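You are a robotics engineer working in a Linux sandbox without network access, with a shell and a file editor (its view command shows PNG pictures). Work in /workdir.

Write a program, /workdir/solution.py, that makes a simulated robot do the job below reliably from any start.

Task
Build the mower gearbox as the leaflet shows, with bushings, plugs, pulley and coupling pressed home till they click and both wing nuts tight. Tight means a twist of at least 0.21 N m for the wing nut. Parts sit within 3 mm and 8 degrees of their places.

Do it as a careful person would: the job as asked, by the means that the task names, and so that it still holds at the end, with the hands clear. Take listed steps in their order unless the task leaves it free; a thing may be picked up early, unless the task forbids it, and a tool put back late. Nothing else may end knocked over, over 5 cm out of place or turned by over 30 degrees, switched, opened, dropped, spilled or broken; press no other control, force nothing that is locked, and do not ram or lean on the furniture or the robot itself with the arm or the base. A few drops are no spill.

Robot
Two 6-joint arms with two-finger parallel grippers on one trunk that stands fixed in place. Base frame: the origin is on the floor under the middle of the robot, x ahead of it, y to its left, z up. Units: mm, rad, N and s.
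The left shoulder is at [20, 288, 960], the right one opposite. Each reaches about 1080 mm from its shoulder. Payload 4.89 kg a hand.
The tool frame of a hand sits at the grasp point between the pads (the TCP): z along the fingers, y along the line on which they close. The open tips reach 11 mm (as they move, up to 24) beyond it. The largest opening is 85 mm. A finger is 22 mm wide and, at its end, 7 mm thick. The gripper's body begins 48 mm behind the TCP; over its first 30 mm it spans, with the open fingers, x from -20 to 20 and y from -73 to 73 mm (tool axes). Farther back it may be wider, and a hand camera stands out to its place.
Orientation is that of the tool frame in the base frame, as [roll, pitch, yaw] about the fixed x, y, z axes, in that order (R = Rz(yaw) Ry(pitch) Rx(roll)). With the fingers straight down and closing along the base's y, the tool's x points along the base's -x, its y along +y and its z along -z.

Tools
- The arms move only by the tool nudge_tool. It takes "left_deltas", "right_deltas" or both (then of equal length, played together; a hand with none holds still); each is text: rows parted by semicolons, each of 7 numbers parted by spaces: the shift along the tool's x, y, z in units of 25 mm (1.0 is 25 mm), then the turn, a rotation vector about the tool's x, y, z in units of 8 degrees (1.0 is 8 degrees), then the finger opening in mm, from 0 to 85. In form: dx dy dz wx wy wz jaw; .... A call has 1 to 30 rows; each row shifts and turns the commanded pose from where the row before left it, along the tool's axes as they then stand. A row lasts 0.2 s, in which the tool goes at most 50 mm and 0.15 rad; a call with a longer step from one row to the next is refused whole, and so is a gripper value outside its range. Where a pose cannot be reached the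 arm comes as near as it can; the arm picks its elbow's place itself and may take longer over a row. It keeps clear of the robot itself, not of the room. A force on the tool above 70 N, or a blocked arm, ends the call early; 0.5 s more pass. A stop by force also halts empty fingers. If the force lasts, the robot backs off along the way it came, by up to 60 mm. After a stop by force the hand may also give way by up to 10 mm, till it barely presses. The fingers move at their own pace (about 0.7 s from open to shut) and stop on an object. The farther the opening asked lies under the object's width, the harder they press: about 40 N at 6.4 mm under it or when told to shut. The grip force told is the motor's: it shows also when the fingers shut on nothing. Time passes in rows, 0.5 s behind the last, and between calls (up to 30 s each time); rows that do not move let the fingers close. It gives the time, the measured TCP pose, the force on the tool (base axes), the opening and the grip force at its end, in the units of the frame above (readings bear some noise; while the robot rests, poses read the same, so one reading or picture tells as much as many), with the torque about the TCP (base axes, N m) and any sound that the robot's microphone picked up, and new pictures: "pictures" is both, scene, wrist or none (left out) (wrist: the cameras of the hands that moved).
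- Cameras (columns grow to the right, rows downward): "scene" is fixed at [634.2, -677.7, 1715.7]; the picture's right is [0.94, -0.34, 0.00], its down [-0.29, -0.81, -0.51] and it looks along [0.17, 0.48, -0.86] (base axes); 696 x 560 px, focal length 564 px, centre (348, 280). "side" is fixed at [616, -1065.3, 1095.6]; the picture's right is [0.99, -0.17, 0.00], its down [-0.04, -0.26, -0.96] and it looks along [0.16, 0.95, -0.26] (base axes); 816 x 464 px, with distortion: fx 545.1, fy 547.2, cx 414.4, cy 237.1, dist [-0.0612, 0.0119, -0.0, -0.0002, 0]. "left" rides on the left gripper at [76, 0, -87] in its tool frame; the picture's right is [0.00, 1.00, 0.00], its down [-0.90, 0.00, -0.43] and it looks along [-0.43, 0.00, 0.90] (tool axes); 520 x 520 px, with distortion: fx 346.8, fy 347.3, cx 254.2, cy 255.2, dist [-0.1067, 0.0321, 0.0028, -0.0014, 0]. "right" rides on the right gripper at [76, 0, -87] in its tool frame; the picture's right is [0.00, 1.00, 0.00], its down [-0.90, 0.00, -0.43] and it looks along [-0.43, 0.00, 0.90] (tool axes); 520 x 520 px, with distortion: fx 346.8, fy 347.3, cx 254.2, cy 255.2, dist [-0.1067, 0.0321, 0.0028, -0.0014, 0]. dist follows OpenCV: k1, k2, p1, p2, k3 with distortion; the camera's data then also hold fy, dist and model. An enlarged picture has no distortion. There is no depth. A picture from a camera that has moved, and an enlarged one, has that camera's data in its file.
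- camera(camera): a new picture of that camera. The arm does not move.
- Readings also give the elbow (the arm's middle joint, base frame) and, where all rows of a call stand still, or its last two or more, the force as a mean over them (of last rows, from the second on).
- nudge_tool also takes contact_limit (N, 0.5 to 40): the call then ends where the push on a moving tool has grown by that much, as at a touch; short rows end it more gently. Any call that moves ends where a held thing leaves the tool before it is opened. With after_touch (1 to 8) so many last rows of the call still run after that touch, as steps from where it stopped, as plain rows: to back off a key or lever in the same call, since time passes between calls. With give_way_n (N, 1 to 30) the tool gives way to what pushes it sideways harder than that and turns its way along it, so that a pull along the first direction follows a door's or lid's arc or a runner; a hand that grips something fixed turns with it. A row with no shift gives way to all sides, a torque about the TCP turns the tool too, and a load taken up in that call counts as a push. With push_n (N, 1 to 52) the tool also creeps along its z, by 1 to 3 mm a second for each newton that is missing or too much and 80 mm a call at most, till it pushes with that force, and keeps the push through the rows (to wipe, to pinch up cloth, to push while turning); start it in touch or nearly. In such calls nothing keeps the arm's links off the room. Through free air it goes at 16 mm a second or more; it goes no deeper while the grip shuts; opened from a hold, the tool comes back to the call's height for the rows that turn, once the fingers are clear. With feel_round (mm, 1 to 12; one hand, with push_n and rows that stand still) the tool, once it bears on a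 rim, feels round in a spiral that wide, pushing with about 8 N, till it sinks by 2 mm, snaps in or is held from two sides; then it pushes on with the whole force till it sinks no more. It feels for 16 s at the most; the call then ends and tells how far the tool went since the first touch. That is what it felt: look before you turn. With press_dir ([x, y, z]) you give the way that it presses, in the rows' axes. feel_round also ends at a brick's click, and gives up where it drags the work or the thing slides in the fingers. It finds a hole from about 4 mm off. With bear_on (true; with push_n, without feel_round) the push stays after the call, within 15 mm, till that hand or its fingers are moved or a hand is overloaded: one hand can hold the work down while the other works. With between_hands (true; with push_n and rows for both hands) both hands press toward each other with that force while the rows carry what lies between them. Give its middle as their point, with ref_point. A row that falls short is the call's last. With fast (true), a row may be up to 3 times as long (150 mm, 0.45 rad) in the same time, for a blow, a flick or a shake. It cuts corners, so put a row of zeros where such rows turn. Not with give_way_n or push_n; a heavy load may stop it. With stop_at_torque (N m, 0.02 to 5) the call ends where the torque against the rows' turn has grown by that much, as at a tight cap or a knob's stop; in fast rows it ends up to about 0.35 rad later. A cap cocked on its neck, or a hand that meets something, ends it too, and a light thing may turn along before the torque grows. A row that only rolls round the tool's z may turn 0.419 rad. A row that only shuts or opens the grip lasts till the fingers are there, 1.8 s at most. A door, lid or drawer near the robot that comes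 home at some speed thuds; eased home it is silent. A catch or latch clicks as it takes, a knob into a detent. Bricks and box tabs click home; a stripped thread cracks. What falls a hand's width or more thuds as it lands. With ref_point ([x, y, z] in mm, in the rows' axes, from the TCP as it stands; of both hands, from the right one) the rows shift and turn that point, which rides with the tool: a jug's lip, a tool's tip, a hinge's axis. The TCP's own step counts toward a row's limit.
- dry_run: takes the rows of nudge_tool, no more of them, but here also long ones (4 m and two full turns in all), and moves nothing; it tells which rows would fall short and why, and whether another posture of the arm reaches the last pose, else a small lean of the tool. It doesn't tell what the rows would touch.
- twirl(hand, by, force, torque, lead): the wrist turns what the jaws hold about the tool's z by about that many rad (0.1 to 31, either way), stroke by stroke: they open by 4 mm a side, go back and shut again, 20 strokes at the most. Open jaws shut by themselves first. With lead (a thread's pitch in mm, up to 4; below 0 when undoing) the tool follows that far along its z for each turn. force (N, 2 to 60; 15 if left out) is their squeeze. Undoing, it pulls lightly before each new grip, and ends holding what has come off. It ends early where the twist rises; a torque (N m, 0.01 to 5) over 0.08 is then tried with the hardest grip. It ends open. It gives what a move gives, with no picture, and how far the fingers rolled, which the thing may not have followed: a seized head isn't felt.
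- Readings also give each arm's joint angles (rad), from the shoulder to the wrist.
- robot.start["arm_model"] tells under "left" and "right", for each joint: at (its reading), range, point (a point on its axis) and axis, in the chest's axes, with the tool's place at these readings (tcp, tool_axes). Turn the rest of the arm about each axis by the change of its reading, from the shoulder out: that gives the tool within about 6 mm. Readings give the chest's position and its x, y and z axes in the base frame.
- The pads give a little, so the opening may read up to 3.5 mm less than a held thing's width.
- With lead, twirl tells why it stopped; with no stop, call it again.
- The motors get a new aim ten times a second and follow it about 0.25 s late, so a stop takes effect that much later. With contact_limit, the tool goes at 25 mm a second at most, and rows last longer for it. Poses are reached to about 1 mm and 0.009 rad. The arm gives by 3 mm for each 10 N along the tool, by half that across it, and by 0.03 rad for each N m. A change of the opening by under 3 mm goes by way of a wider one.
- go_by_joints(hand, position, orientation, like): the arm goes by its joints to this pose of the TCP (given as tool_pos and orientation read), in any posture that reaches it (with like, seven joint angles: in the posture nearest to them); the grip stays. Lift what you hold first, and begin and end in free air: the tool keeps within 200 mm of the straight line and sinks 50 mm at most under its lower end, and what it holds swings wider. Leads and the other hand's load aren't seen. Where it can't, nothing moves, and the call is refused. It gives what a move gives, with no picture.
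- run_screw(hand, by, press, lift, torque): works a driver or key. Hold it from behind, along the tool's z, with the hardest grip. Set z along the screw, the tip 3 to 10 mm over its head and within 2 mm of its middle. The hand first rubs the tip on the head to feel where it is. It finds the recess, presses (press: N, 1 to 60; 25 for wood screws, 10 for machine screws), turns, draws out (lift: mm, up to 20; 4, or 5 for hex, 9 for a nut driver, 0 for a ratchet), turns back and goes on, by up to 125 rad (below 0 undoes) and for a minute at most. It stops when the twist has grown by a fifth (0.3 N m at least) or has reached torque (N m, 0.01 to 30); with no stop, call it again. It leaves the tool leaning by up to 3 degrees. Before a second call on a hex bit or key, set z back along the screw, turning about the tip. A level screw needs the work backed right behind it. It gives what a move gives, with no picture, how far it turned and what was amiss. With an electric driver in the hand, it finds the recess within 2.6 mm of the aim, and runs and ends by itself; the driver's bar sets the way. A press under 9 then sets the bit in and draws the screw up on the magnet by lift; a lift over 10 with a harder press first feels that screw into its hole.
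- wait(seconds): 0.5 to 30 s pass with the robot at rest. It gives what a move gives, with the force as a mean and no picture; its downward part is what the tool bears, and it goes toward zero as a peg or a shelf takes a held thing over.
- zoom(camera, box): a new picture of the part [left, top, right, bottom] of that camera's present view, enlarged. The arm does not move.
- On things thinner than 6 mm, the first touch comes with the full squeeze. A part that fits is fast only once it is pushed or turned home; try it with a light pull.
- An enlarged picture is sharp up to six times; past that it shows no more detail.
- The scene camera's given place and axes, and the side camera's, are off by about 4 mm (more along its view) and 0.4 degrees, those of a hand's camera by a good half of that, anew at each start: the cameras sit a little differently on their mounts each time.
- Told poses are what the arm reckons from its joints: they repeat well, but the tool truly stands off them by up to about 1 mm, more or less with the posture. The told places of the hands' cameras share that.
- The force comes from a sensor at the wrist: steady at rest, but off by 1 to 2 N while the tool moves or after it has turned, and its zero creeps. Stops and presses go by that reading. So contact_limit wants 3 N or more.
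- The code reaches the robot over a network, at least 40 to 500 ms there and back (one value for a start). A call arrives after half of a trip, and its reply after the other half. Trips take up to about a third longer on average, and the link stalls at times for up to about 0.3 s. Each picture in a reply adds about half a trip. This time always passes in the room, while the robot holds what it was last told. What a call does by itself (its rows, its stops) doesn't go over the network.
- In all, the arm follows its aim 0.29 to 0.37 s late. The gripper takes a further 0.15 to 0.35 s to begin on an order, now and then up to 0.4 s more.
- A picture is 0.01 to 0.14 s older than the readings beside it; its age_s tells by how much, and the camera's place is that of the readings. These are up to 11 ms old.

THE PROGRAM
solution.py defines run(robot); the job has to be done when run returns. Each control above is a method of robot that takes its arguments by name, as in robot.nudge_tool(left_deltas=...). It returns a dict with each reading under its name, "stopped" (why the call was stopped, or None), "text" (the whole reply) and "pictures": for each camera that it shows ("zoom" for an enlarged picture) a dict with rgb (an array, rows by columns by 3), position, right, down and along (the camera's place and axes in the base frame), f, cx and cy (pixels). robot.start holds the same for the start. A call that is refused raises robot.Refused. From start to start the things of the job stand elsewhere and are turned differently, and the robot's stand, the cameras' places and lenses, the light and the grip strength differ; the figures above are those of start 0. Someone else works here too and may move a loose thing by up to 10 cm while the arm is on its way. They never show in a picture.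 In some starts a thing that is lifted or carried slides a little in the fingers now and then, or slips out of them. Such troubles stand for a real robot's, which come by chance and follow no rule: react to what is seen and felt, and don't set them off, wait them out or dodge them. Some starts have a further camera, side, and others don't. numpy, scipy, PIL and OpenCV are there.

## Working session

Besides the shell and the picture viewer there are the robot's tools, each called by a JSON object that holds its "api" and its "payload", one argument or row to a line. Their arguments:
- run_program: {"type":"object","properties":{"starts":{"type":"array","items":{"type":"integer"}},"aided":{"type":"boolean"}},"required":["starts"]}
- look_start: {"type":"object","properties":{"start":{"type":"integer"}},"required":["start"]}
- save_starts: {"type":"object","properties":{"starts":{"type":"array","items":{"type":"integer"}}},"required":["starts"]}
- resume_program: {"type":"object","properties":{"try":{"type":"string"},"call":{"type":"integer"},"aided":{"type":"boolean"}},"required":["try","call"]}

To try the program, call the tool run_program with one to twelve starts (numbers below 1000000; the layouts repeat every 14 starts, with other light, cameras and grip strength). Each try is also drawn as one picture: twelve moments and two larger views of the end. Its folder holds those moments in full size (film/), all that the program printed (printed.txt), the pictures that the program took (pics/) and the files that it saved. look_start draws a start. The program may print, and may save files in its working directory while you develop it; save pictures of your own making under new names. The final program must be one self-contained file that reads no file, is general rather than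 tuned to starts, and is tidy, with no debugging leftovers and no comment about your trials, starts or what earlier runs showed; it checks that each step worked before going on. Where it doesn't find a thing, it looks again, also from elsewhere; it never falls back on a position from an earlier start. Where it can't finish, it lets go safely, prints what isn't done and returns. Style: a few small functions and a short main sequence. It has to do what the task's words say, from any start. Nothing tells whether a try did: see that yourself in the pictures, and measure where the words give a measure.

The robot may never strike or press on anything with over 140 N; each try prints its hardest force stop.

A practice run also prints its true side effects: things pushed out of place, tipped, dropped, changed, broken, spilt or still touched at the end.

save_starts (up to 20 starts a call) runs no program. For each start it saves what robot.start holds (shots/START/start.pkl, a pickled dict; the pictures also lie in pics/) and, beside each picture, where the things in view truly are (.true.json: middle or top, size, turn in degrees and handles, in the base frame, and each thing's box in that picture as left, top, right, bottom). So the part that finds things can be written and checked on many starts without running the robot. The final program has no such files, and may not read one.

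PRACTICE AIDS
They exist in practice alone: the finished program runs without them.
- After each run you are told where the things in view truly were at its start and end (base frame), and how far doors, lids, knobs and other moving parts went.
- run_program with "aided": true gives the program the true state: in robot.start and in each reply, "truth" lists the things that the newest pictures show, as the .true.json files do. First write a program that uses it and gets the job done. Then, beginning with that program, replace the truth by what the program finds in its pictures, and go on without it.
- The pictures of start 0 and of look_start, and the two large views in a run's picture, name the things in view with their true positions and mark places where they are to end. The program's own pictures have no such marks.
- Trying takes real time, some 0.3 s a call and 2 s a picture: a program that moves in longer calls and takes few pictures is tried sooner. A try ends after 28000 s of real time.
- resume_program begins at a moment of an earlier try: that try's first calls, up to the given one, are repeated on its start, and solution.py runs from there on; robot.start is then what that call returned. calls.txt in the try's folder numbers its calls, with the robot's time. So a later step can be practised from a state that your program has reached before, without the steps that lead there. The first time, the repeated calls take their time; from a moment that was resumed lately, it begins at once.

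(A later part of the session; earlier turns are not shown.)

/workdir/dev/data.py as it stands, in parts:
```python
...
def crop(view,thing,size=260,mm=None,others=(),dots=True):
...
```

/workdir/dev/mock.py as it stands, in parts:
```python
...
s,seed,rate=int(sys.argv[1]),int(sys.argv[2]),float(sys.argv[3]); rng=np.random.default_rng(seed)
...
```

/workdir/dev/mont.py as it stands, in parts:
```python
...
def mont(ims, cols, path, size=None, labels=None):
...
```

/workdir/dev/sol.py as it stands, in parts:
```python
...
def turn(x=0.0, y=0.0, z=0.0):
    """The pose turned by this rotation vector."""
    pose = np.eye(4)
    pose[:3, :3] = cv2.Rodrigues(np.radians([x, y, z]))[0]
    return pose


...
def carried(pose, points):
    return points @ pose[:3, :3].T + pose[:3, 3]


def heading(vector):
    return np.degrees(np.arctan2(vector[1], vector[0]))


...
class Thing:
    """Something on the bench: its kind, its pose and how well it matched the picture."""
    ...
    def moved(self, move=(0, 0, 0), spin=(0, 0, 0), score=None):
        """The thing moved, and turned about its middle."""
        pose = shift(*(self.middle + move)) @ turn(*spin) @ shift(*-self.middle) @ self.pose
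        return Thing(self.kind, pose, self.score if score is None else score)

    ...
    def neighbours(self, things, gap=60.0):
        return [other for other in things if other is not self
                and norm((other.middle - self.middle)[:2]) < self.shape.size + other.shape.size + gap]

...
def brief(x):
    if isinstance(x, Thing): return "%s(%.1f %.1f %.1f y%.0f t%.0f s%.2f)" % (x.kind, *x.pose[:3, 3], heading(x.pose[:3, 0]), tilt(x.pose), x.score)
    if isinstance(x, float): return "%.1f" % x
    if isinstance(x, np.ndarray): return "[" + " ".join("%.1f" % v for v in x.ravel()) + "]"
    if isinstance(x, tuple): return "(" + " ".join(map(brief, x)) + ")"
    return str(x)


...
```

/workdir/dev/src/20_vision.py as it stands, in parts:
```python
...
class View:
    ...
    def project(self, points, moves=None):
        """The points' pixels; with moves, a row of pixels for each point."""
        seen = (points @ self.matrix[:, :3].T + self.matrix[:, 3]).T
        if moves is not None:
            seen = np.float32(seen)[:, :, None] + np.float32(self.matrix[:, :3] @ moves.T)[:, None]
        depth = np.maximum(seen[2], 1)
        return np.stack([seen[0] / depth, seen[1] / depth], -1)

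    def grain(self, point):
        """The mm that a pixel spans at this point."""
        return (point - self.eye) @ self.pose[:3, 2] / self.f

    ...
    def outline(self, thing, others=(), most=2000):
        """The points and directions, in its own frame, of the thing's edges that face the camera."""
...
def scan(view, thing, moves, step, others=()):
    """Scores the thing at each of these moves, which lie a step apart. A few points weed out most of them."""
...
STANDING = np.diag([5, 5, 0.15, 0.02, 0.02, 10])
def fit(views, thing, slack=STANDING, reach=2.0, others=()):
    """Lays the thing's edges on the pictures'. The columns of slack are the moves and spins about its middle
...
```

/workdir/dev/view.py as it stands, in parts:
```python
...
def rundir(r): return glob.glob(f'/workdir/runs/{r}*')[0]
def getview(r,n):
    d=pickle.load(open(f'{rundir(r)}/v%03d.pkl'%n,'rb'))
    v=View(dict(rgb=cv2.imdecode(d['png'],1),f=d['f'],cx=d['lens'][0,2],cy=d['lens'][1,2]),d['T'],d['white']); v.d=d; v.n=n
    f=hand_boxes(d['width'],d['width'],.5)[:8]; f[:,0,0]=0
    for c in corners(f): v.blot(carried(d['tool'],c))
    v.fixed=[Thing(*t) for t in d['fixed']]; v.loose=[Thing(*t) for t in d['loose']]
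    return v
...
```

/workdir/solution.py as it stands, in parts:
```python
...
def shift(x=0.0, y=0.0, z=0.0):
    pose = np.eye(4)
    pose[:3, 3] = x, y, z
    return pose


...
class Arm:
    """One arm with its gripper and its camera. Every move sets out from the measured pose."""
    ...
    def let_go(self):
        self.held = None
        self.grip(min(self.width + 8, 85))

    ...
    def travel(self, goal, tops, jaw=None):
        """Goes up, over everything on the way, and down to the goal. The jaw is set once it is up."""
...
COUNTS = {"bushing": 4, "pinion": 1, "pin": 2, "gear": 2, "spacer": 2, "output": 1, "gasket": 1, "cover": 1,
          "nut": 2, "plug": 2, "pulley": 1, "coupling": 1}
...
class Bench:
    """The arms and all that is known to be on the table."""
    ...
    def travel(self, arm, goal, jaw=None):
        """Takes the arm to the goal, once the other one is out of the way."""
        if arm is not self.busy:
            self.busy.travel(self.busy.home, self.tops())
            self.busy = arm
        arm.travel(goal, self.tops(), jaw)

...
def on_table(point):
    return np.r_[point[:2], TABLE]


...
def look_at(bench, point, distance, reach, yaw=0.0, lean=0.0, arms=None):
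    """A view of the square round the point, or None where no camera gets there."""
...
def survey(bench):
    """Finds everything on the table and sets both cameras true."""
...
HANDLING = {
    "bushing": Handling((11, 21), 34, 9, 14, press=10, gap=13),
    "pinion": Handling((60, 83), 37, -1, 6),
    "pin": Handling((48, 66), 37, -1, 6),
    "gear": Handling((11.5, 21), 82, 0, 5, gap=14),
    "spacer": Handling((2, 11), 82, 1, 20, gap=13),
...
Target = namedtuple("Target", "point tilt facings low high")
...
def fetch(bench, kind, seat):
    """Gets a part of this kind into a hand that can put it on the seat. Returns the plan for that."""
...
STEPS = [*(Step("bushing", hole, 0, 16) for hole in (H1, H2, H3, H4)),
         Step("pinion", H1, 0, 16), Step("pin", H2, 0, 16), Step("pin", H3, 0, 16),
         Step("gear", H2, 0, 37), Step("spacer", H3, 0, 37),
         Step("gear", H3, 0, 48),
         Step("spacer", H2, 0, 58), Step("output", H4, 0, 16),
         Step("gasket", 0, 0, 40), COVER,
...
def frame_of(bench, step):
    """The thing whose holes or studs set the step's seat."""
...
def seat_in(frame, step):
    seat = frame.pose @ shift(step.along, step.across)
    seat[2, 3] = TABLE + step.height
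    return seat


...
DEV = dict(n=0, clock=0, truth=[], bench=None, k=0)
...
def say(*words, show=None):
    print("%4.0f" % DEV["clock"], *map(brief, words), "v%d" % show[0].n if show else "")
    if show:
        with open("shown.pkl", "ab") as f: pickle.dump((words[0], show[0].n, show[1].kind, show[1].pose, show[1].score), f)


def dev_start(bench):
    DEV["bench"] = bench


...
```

View /workdir/pics/m.png

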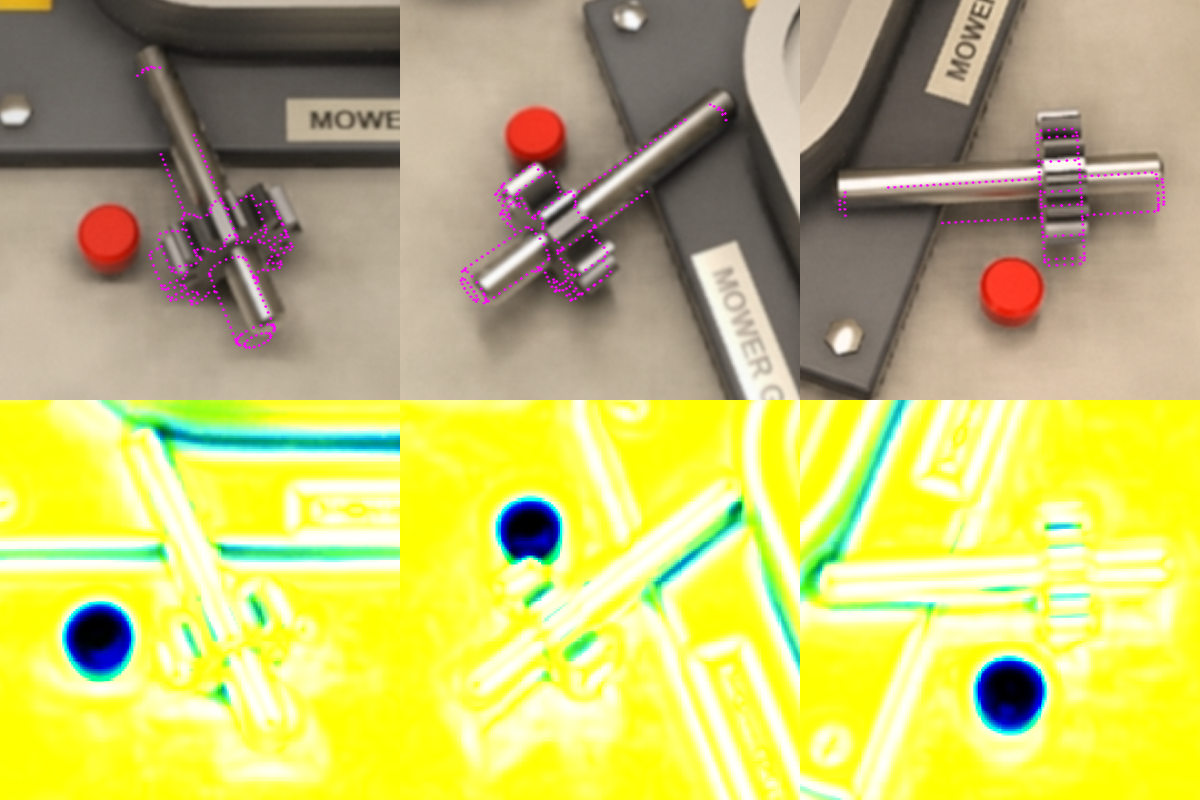

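```bash
cd /workdir/dev; cat > t11.py <<'E'
import sys,time
from view import *
V=[getview('033_start208',n) for n in (61,62,63)]; v=V[0]
known=v.fixed+v.loose
R=[]
for roll in (0,7.5,15,22.5):
  for y in (17,20,23):
    g=Thing('pinion',turn(z=y)@turn(y=93)@turn(z=roll)); g=g.moved(np.array([750,13,756.5])-g.middle)
    o=g.neighbours(known,20)
    R.append(fit(V,g,np.diag([3,3,1,2,2,4]),3,o))
f=max(R,key=lambda t:t.score); print([round(t.score,2) for t in R]); print(brief(f),brief(f.middle),heading(f.pose[:3,2]))
for v in V: print(fit([v],f,STANDING*.1,1.5,o).score, [scan(v,f,np.zeros((1,3)),s) for s in (4,2.2,1.5,1,.5)], v.grain(f.middle))
ims=[crop(v,f,400,others=o) for v in V]+[crop(v,f,400,dots=False) for v in V]
mont(ims,3,'/workdir/pics/m.png',400,['']*6)
E
export OMP_NUM_THREADS=1 OPENBLAS_NUM_THREADS=1; python3 t11.py
```

```text
[np.float64(0.29), np.float64(0.38), np.float64(0.44), np.float64(0.34), np.float64(0.4), np.float64(0.44), np.float64(0.29), np.float64(0.37), np.float64(0.41), np.float64(0.32), np.float64(0.38), np.float64(0.39)]
pinion(710.2 -2.7 758.0 y139 t92 s0.44) [748.6 13.0 756.4] 22.228379667489968
0.39026530382810365 [array([0.05]), array([0.11]), array([0.17]), array([0.17]), array([0.26])] 0.5190183006611933
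0.4147950108482782 [array([0.1]), array([0.12]), array([0.16]), array([0.16]), array([0.22])] 0.5326139332021467
0.4983045314940762 [array([0.22]), array([0.26]), array([0.29]), array([0.29]), array([0.38])] 0.5282274718948876
```

View /workdir/pics/m.png

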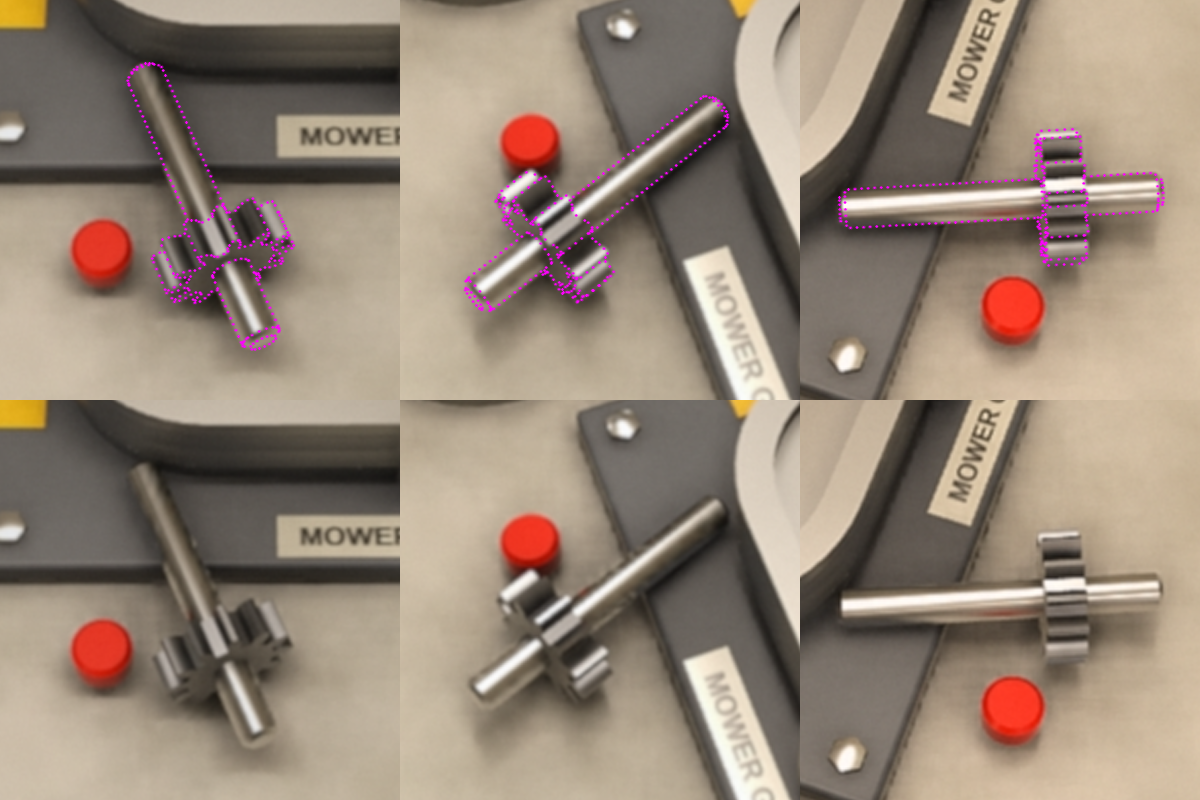

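```bash
cd /workdir/dev; cat > t12.py <<'E'
import sys,time
from view import *
def foreign(v,known,w=2.0):
    gx,gy=(cv2.Sobel(v.soft,-1,a,1-a,scale=.125) for a in (1,0))
    g=np.sqrt((gx*gx+gy*gy).sum(2))/np.sqrt(v.white.mean()/255)
    m=np.ones(g.shape,np.float32)
    for t in known:
        P=carried(t.pose,v.outline(t,t.neighbours(known,0),4000)[0])
        for u,r in zip(v.project(P),w/v.grain(P)):
            if abs(u).max()<2000 and r>0: cv2.circle(m,(int(u[0]),int(u[1])),int(round(r)),0,-1)
    return g,m
ims=[]
for r,ns in (('033_start208',(61,62,63)),):
  for n in ns:
    v=getview(r,n); t0=time.process_time(); g,m=foreign(v,v.fixed+v.loose); print(time.process_time()-t0)
    a=np.clip(g/0.04,0,1); ims.append((np.dstack([a,a*m,a*m])*255).astype(np.uint8)[::-1,::-1].copy())
a,b=getview('033_start208',61),getview('033_start208',65)
print((a.pose-b.pose)[:3,3])
import glob
for r in ('033_start200','033_start203','033_start205'):
    print(r,[l[:120] for l in open(rundir(r)+'/printed.txt') if 'LOST' in l or 'stock' in l or 'search' in l or 'close' in l and 't180' in l])
for r,n in (('033_start201',12),('033_start204',12),('033_start206',14)):
    v=getview(r,n); g,m=foreign(v,v.fixed+v.loose)
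    a=np.clip(g/0.04,0,1); ims.append((np.dstack([a,a*m,a*m])*255).astype(np.uint8)[::-1,::-1].copy())
mont(ims,3,'/workdir/pics/m.png',520,['']*6)
E
export OMP_NUM_THREADS=1 OPENBLAS_NUM_THREADS=1; python3 t12.py
```

```text
0.2595588460000001
0.26458882400000006
0.27852414300000006
[-0.35  3.03 -3.57]
033_start200 ['1377 LOST pulley(780.2 -53.7 850.3 y2 t0 s1.00) \n', '1378 search pulley [780.3 -53.7 863.8] \n', '1381 stock pulley(715.8 -124.4 740.0 y-1 t0 s0.80) \n']
033_start203 [' 409 LOST bushing(823.7 -100.1 837.5 y1 t0 s1.00) \n', ' 411 search bushing [823.6 -100.1 848.0] \n', ' 439 stock bushing(1006.5 -219.5 766.6 y-120 t80 s0.39) \n', ' 449 search bushing [823.6 -100.1 848.0] \n', ' 486 stock bushing(653.9 -16.1 761.0 y-179 t180 s0.67) \n', ' 497 close bushing(653.8 -16.8 760.9 y174 t180 s0.75) [-0.1 -0.7 -0.1] v64\n', ' 939 search cover [771.8 273.4 764.2] \n']
033_start205 [' 252 search bushing [954.1 -51.4 750.5] \n', ' 256 stock bushing(974.5 20.1 740.0 y-8 t0 s0.68) \n', ' 374 LOST bushing(833.8 -65.2 844.1 y-13 t0 s1.00) \n', ' 376 search bushing [833.8 -65.2 854.6] \n', ' 390 stock bushing(966.9 -34.7 761.0 y-178 t180 s0.66) \n', ' 413 close bushing(967.0 -34.2 761.0 y-179 t180 s0.79) [0.1 0.6 -0.0] v52\n']
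```

View /workdir/pics/m.png

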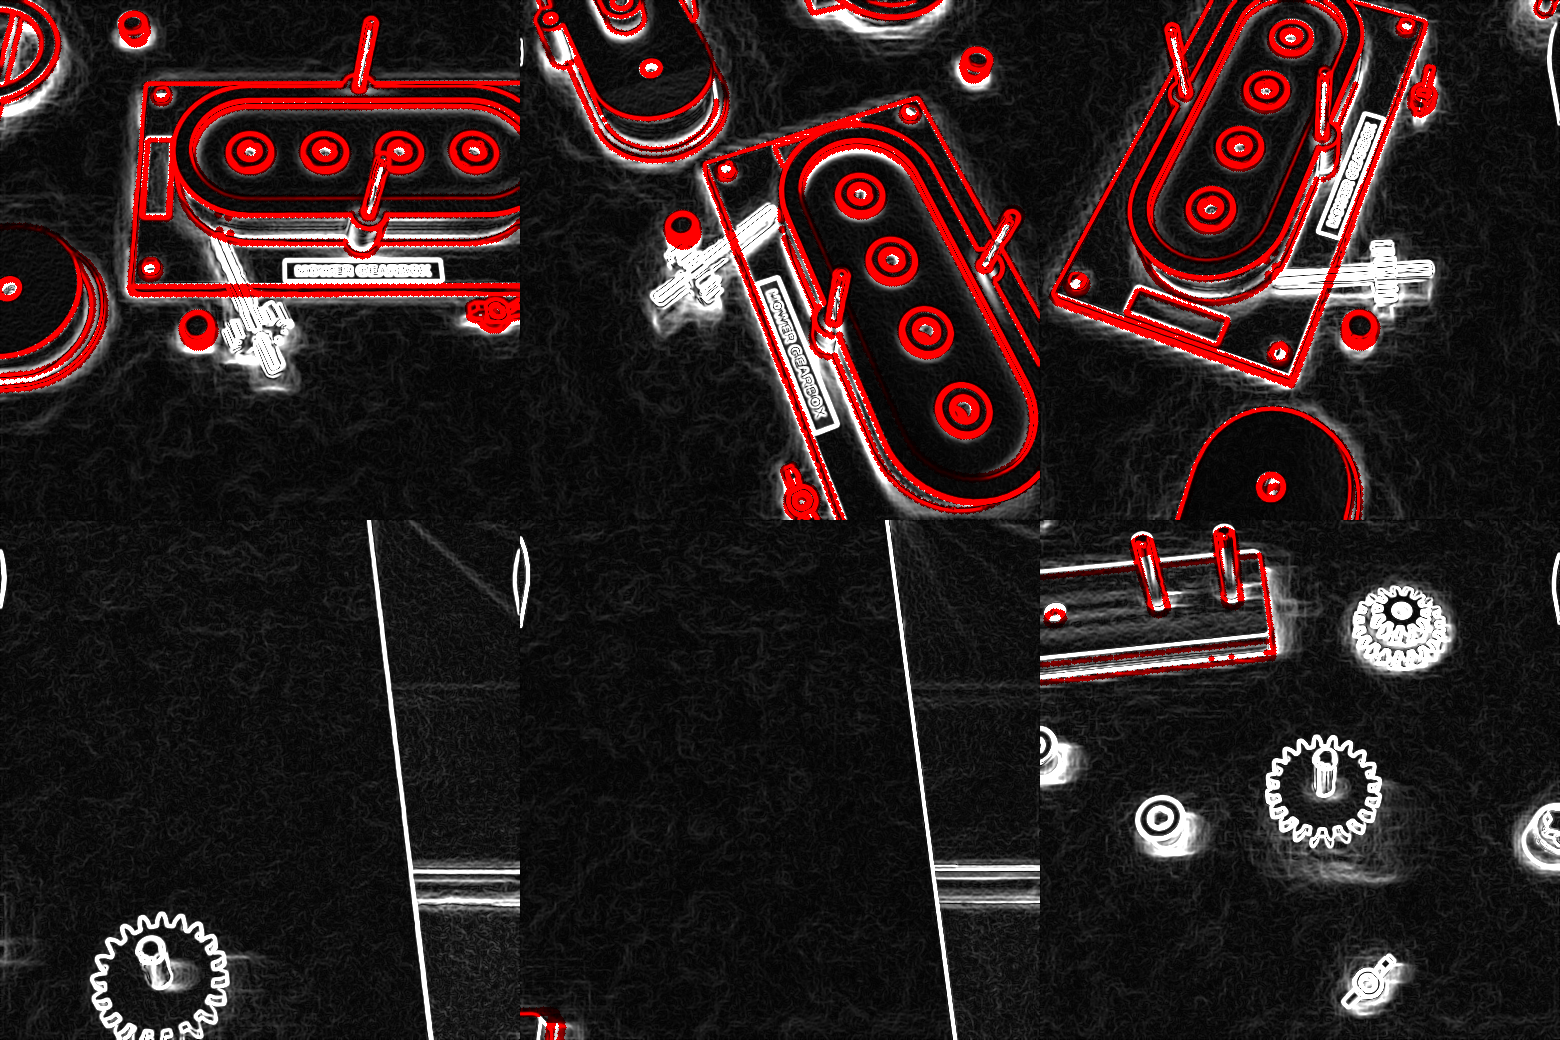

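```bash
cd /workdir/dev; export OMP_NUM_THREADS=1 OPENBLAS_NUM_THREADS=1; python3 - <<'E'
from view import *
v=getview('033_start208',62)
for t in v.d['truth'][:16]:
    if 'pinion' in t['name'] or 'plug' in t['name']: print(t)
print([t['name'] for t in v.d['truth']])
E
cat brief.sh
```

```text
{'name': 'pinion shaft', 'centre': [750.0, 13.0, 757.0], 'size': [35.0, 35.0, 83.0], 'yaw': -68.0, 'tilt': 93, 'foot_top_z': [736.0, 777.0]}
{'name': 'grease plug', 'centre': [942.0, 85.0, 747.0], 'size': [16.0, 16.0, 15.0], 'yaw': -112.0, 'tilt': 0, 'foot_top_z': [740.0, 755.0]}
['pinion shaft', 'output gear shaft', 'axle pin', 'double gear', 'spacer ring', 'axle pin', 'double gear', 'spacer ring', 'fiber gasket', 'gearbox cover', 'flanged bushing', 'flanged bushing', 'flanged bushing', 'flanged bushing', 'wing nut', 'grease plug']
#!/bin/sh
# brief.sh RUN: only the unusual lines
grep -v "close \|align \|held \|picked\|heard: snap$" /workdir/runs/$1*/printed.txt | cut -c1-${2:-170}
zoom replies have NO tool readings. ALWAYS smoke-test on 1 start before a 12-batch (each batch costs 13k+ tokens)
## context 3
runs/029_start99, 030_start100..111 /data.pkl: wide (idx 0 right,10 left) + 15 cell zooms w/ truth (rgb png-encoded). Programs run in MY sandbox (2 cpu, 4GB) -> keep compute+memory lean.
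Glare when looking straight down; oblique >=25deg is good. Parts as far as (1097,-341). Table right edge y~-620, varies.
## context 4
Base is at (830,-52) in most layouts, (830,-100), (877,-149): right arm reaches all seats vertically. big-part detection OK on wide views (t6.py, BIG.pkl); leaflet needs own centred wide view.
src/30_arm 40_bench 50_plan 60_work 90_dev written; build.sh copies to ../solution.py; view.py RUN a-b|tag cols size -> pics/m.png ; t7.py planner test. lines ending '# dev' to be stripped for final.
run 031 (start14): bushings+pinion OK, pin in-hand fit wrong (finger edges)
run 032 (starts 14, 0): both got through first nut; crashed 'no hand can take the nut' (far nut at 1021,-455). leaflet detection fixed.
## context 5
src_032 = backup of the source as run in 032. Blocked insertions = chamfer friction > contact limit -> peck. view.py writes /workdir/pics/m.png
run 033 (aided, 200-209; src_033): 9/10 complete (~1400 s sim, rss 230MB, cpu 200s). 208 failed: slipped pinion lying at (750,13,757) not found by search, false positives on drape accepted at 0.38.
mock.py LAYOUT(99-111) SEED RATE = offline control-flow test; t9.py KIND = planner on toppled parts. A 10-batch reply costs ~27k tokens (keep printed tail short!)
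```

```bash
cd /workdir/dev; cat > inject.py <<'E'


# ---- practice only: let go of the load somewhere on the way, to exercise the recovery
RNG = np.random.default_rng(int(abs(time.time() * 1000) % 1e9) + __import__("os").getpid())
plain_send = Arm.send


def drop_rows(rows, k, width):
    rows = [list(r) for r in rows] + [[0] * 7 for _ in range(8)]
    for r in rows[k:k + 5]: r[6] = min(85, width + 16)
    return rows


def dropping_send(self, rows, **options):
    if self.held and DEV.get("drop") and len(rows) > 8 and not options:
        DEV["drop"] = False
        k = int(len(rows) * RNG.uniform(0.45, 0.85))
        say("DROP", self.held.kind, k, len(rows))
        rows = drop_rows(rows, k, self.width)
    return plain_send(self, rows, **options)


Arm.send = dropping_send
E
cat > collect.py <<'E'


NAMES = {'pinion': 'pinion shaft', 'output': 'output gear shaft', 'pin': 'axle pin', 'gear': 'double gear', 'gasket': 'fiber gasket', 'cover': 'gearbox cover'}


def run(robot):
    bench = Bench(robot); dev_start(bench)
    survey(bench)
    order = list(RNG.permutation(["pin", "pin", "pinion", "output", "gear", "gear"])) + list(RNG.permutation(["gasket", "cover"]))
    fallen = []
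    for kind in order:
        try:
            step = [s for s in STEPS if s.kind == kind]; step = step[RNG.integers(len(step))]
            how, seat = HANDLING[kind], seat_in(frame_of(bench, step), step)
            facings = heading(seat[:3, 0]) + np.array([0, 180]) if kind in ("gasket", "cover") else None
            keep = dict(COUNTS); COUNTS[kind] = sum(t.kind == kind for t in bench.loose)
            plan = fetch(bench, kind, Target(seat[:3, 3], 0, facings, how.low, how.high))
            before = [t for t in DEV["truth"] if t["name"] == NAMES[kind]]
            DEV["drop"] = True
            bench.travel(plan.arm, shift(z=how.mouth - step.height + 14) @ plan.goal)
            print("not dropped"); plan.arm.let_go()
        except Lost as lost:
            look_at(bench, on_table(lost.part.middle), 520, 300)
            others = [t.middle for t in bench.loose if t.kind == kind] + [c for k, c in fallen if k == kind]
            mine = [t for t in DEV["truth"] if t["name"] == NAMES[kind] and all(norm(np.array(t["centre"]) - o) > 15 for o in others)]
            if not mine or mine[0]["centre"][2] < 730:
                say("CASE gone", kind); continue
            c = np.array(mine[0]["centre"]); fallen.append((kind, c))
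            big = kind in ("gasket", "cover")
            at = on_table(c + RNG.uniform(-50, 50, 3))
            first = DEV["n"] + 1
            for yaw in (0, 70, -70):
                look_at(bench, at, 520 if big else 420, 300 if big else 143, yaw)
            look_at(bench, c, 260 if big else 180, 130 if big else 60, RNG.uniform(-60, 60))
            say("CASE", kind, first, DEV["n"], c, mine[0]["yaw"], mine[0].get("tilt"))
        except Trouble as e:
            say("trouble", e)
    for _ in range(30): print()
E
cat src/[0-9]*.py inject.py collect.py > ../solution.py; python3 -m py_compile ../solution.py; sed -n 1,60p mock.py
```

```text
# control-flow smoke test with a kinematic stand-in and stubbed vision: mock.py LAYOUT SEED FAULTRATE
import sys,io,contextlib
from data import *
import sol
s,seed,rate=int(sys.argv[1]),int(sys.argv[2]),float(sys.argv[3]); rng=np.random.default_rng(seed)
BIG=pickle.load(open('BIG.pkl','rb')); st=pickle.load(open('../shots/0/start.pkl','rb')); B=BIG[s]
lf=max((B['leaflet'],B['leafletL']),key=lambda p:-abs(p[0,3]-1045))
fix=[Thing('base',B['base']),Thing('rack',B['rack']),Thing('leaflet',lf),Thing('stand',shift(z=-14)@B['gasket'])]
W=[t for t in load(s)['things'] if t.kind not in('cover','gasket','pin')]+[Thing('cover',B['cover']),Thing('gasket',B['gasket'])]
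W+=[Thing('pin',B['rack']@h@shift(z=6)) for h in RACK_HOLES[2:]]
def free(t,near=None,r=60):
    pts=np.vstack([o.points() for o in fix+W if o is not t])
    for k in range(3000):
        p=np.array([rng.uniform(640,1040),rng.uniform(-580,300)]) if near is None else near[:2]+rng.uniform(-1,1,2)*(r+k/10)
        if norm(pts[:,:2]-p,axis=1).min()>t.span+20 and 630<p[0]<1080: return p
def put(t,stance,near=None):
    t.pose=turn(z=rng.uniform(0,360))@stance; p=free(t,near); t.pose=shift(*p-t.middle[:2],TABLE)@t.pose
for k,n in COUNTS.items():
    while sum(t.kind==k for t in W)<n: t=Thing(k,np.eye(4)); put(t,np.eye(4)); W.append(t)
seats={st_:seat_in(fix[0],st_) for st_ in STEPS}; on={}; clicked=set(); turned={}
class R:
    Refused=KeyError
    start=st; clock=0; P={}; held={}; w={'left':85.,'right':85.}
    def __init__(s):
        for a in ('left','right'):
            s.P[a]=campose(st['pictures'][a])@inv(TOLD_MOUNT)
    def reply(s,stop=None,heard='',tq=0):
        r=dict(stopped=stop,text=heard,clock=s.clock)
        for a in s.P:
            r.update({a+'_tool_pos':s.P[a][:3,3]-((campose(st['pictures'][a])@inv(TOLD_MOUNT))[:3,3]-st[a+'_tool_pos'])*0,a+'_orientation':Rotation.from_matrix(s.P[a][:3,:3]).as_euler('xyz'),a+'_grip_width':s.w[a],a+'_torque':[0,0,tq],a+'_contact_force':[0,0,0]})
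        return r
    def seat_of(s,t):
        for k,p in seats.items():
            if k.kind==t.kind and norm((p-t.pose)[:2,3])<3 and t.pose[2,3]>TABLE+10: return k
    def nudge_tool(s,contact_limit=None,stop_at_torque=None,feel_round=None,**kw):
        a='left' if 'left_deltas' in kw else 'right'; rows=np.array([r.split() for r in kw[a+'_deltas'].split(';')],float); heard=''; tq=0
        assert len(rows)<=30 and 0<=rows[:,6].min() and rows[:,6].max()<=85 and (contact_limit is None or .5<=contact_limit<=40)
        for r in rows:
            s.clock+=.2; roll=not r[:5].any()
            assert norm(r[:3])<=2.001 and np.radians(norm(r[3:6])*8)<=(.419 if roll else .15),r
            old=s.P[a]; s.P[a]=old@shift(*r[:3]*25)@turn(*r[3:6]*8); h=s.held.get(a)
            if r[6]==0 and not h and s.w[a]>0:
                s.w[a]=0
                for t in W:
                    if norm(t.middle-s.P[a][:3,3])<110:
                        lo,hi=girth(t,s.P[a]@shift(z=24))
                        if lo<-1.5 and hi>1.5 and not(contact_limit or len(rows)>1):
                            s.held[a]=(t,inv(s.P[a])@t.pose); s.w[a]=hi-lo
                            if t in on and t.kind!='nut': del on[t]
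                            break
            elif r[6]>0:
                s.w[a]=r[6]
                if h:
                    t=s.held.pop(a)[0]; k=s.seat_of(t)
                    if k and t not in on:
                        on[t]=k; t.pose=stood_at(t,seats[k][:3,3]+UP*(6*(t.kind=='nut')+(5 if HANDLING[t.kind].press else 0)))
                        if rng.random()<rate/2 and clicked and len(on)<13: clicked.remove(next(iter(clicked))); heard='heard: pop'; print('  ## pop')
                        if rng.random()<rate/3: t.pose=shift(z=8)@t.pose; print('  ## high')
                    elif not k: t.pose=shift(z=TABLE-t.points()[:,2].min())@t.pose
            elif h:
```

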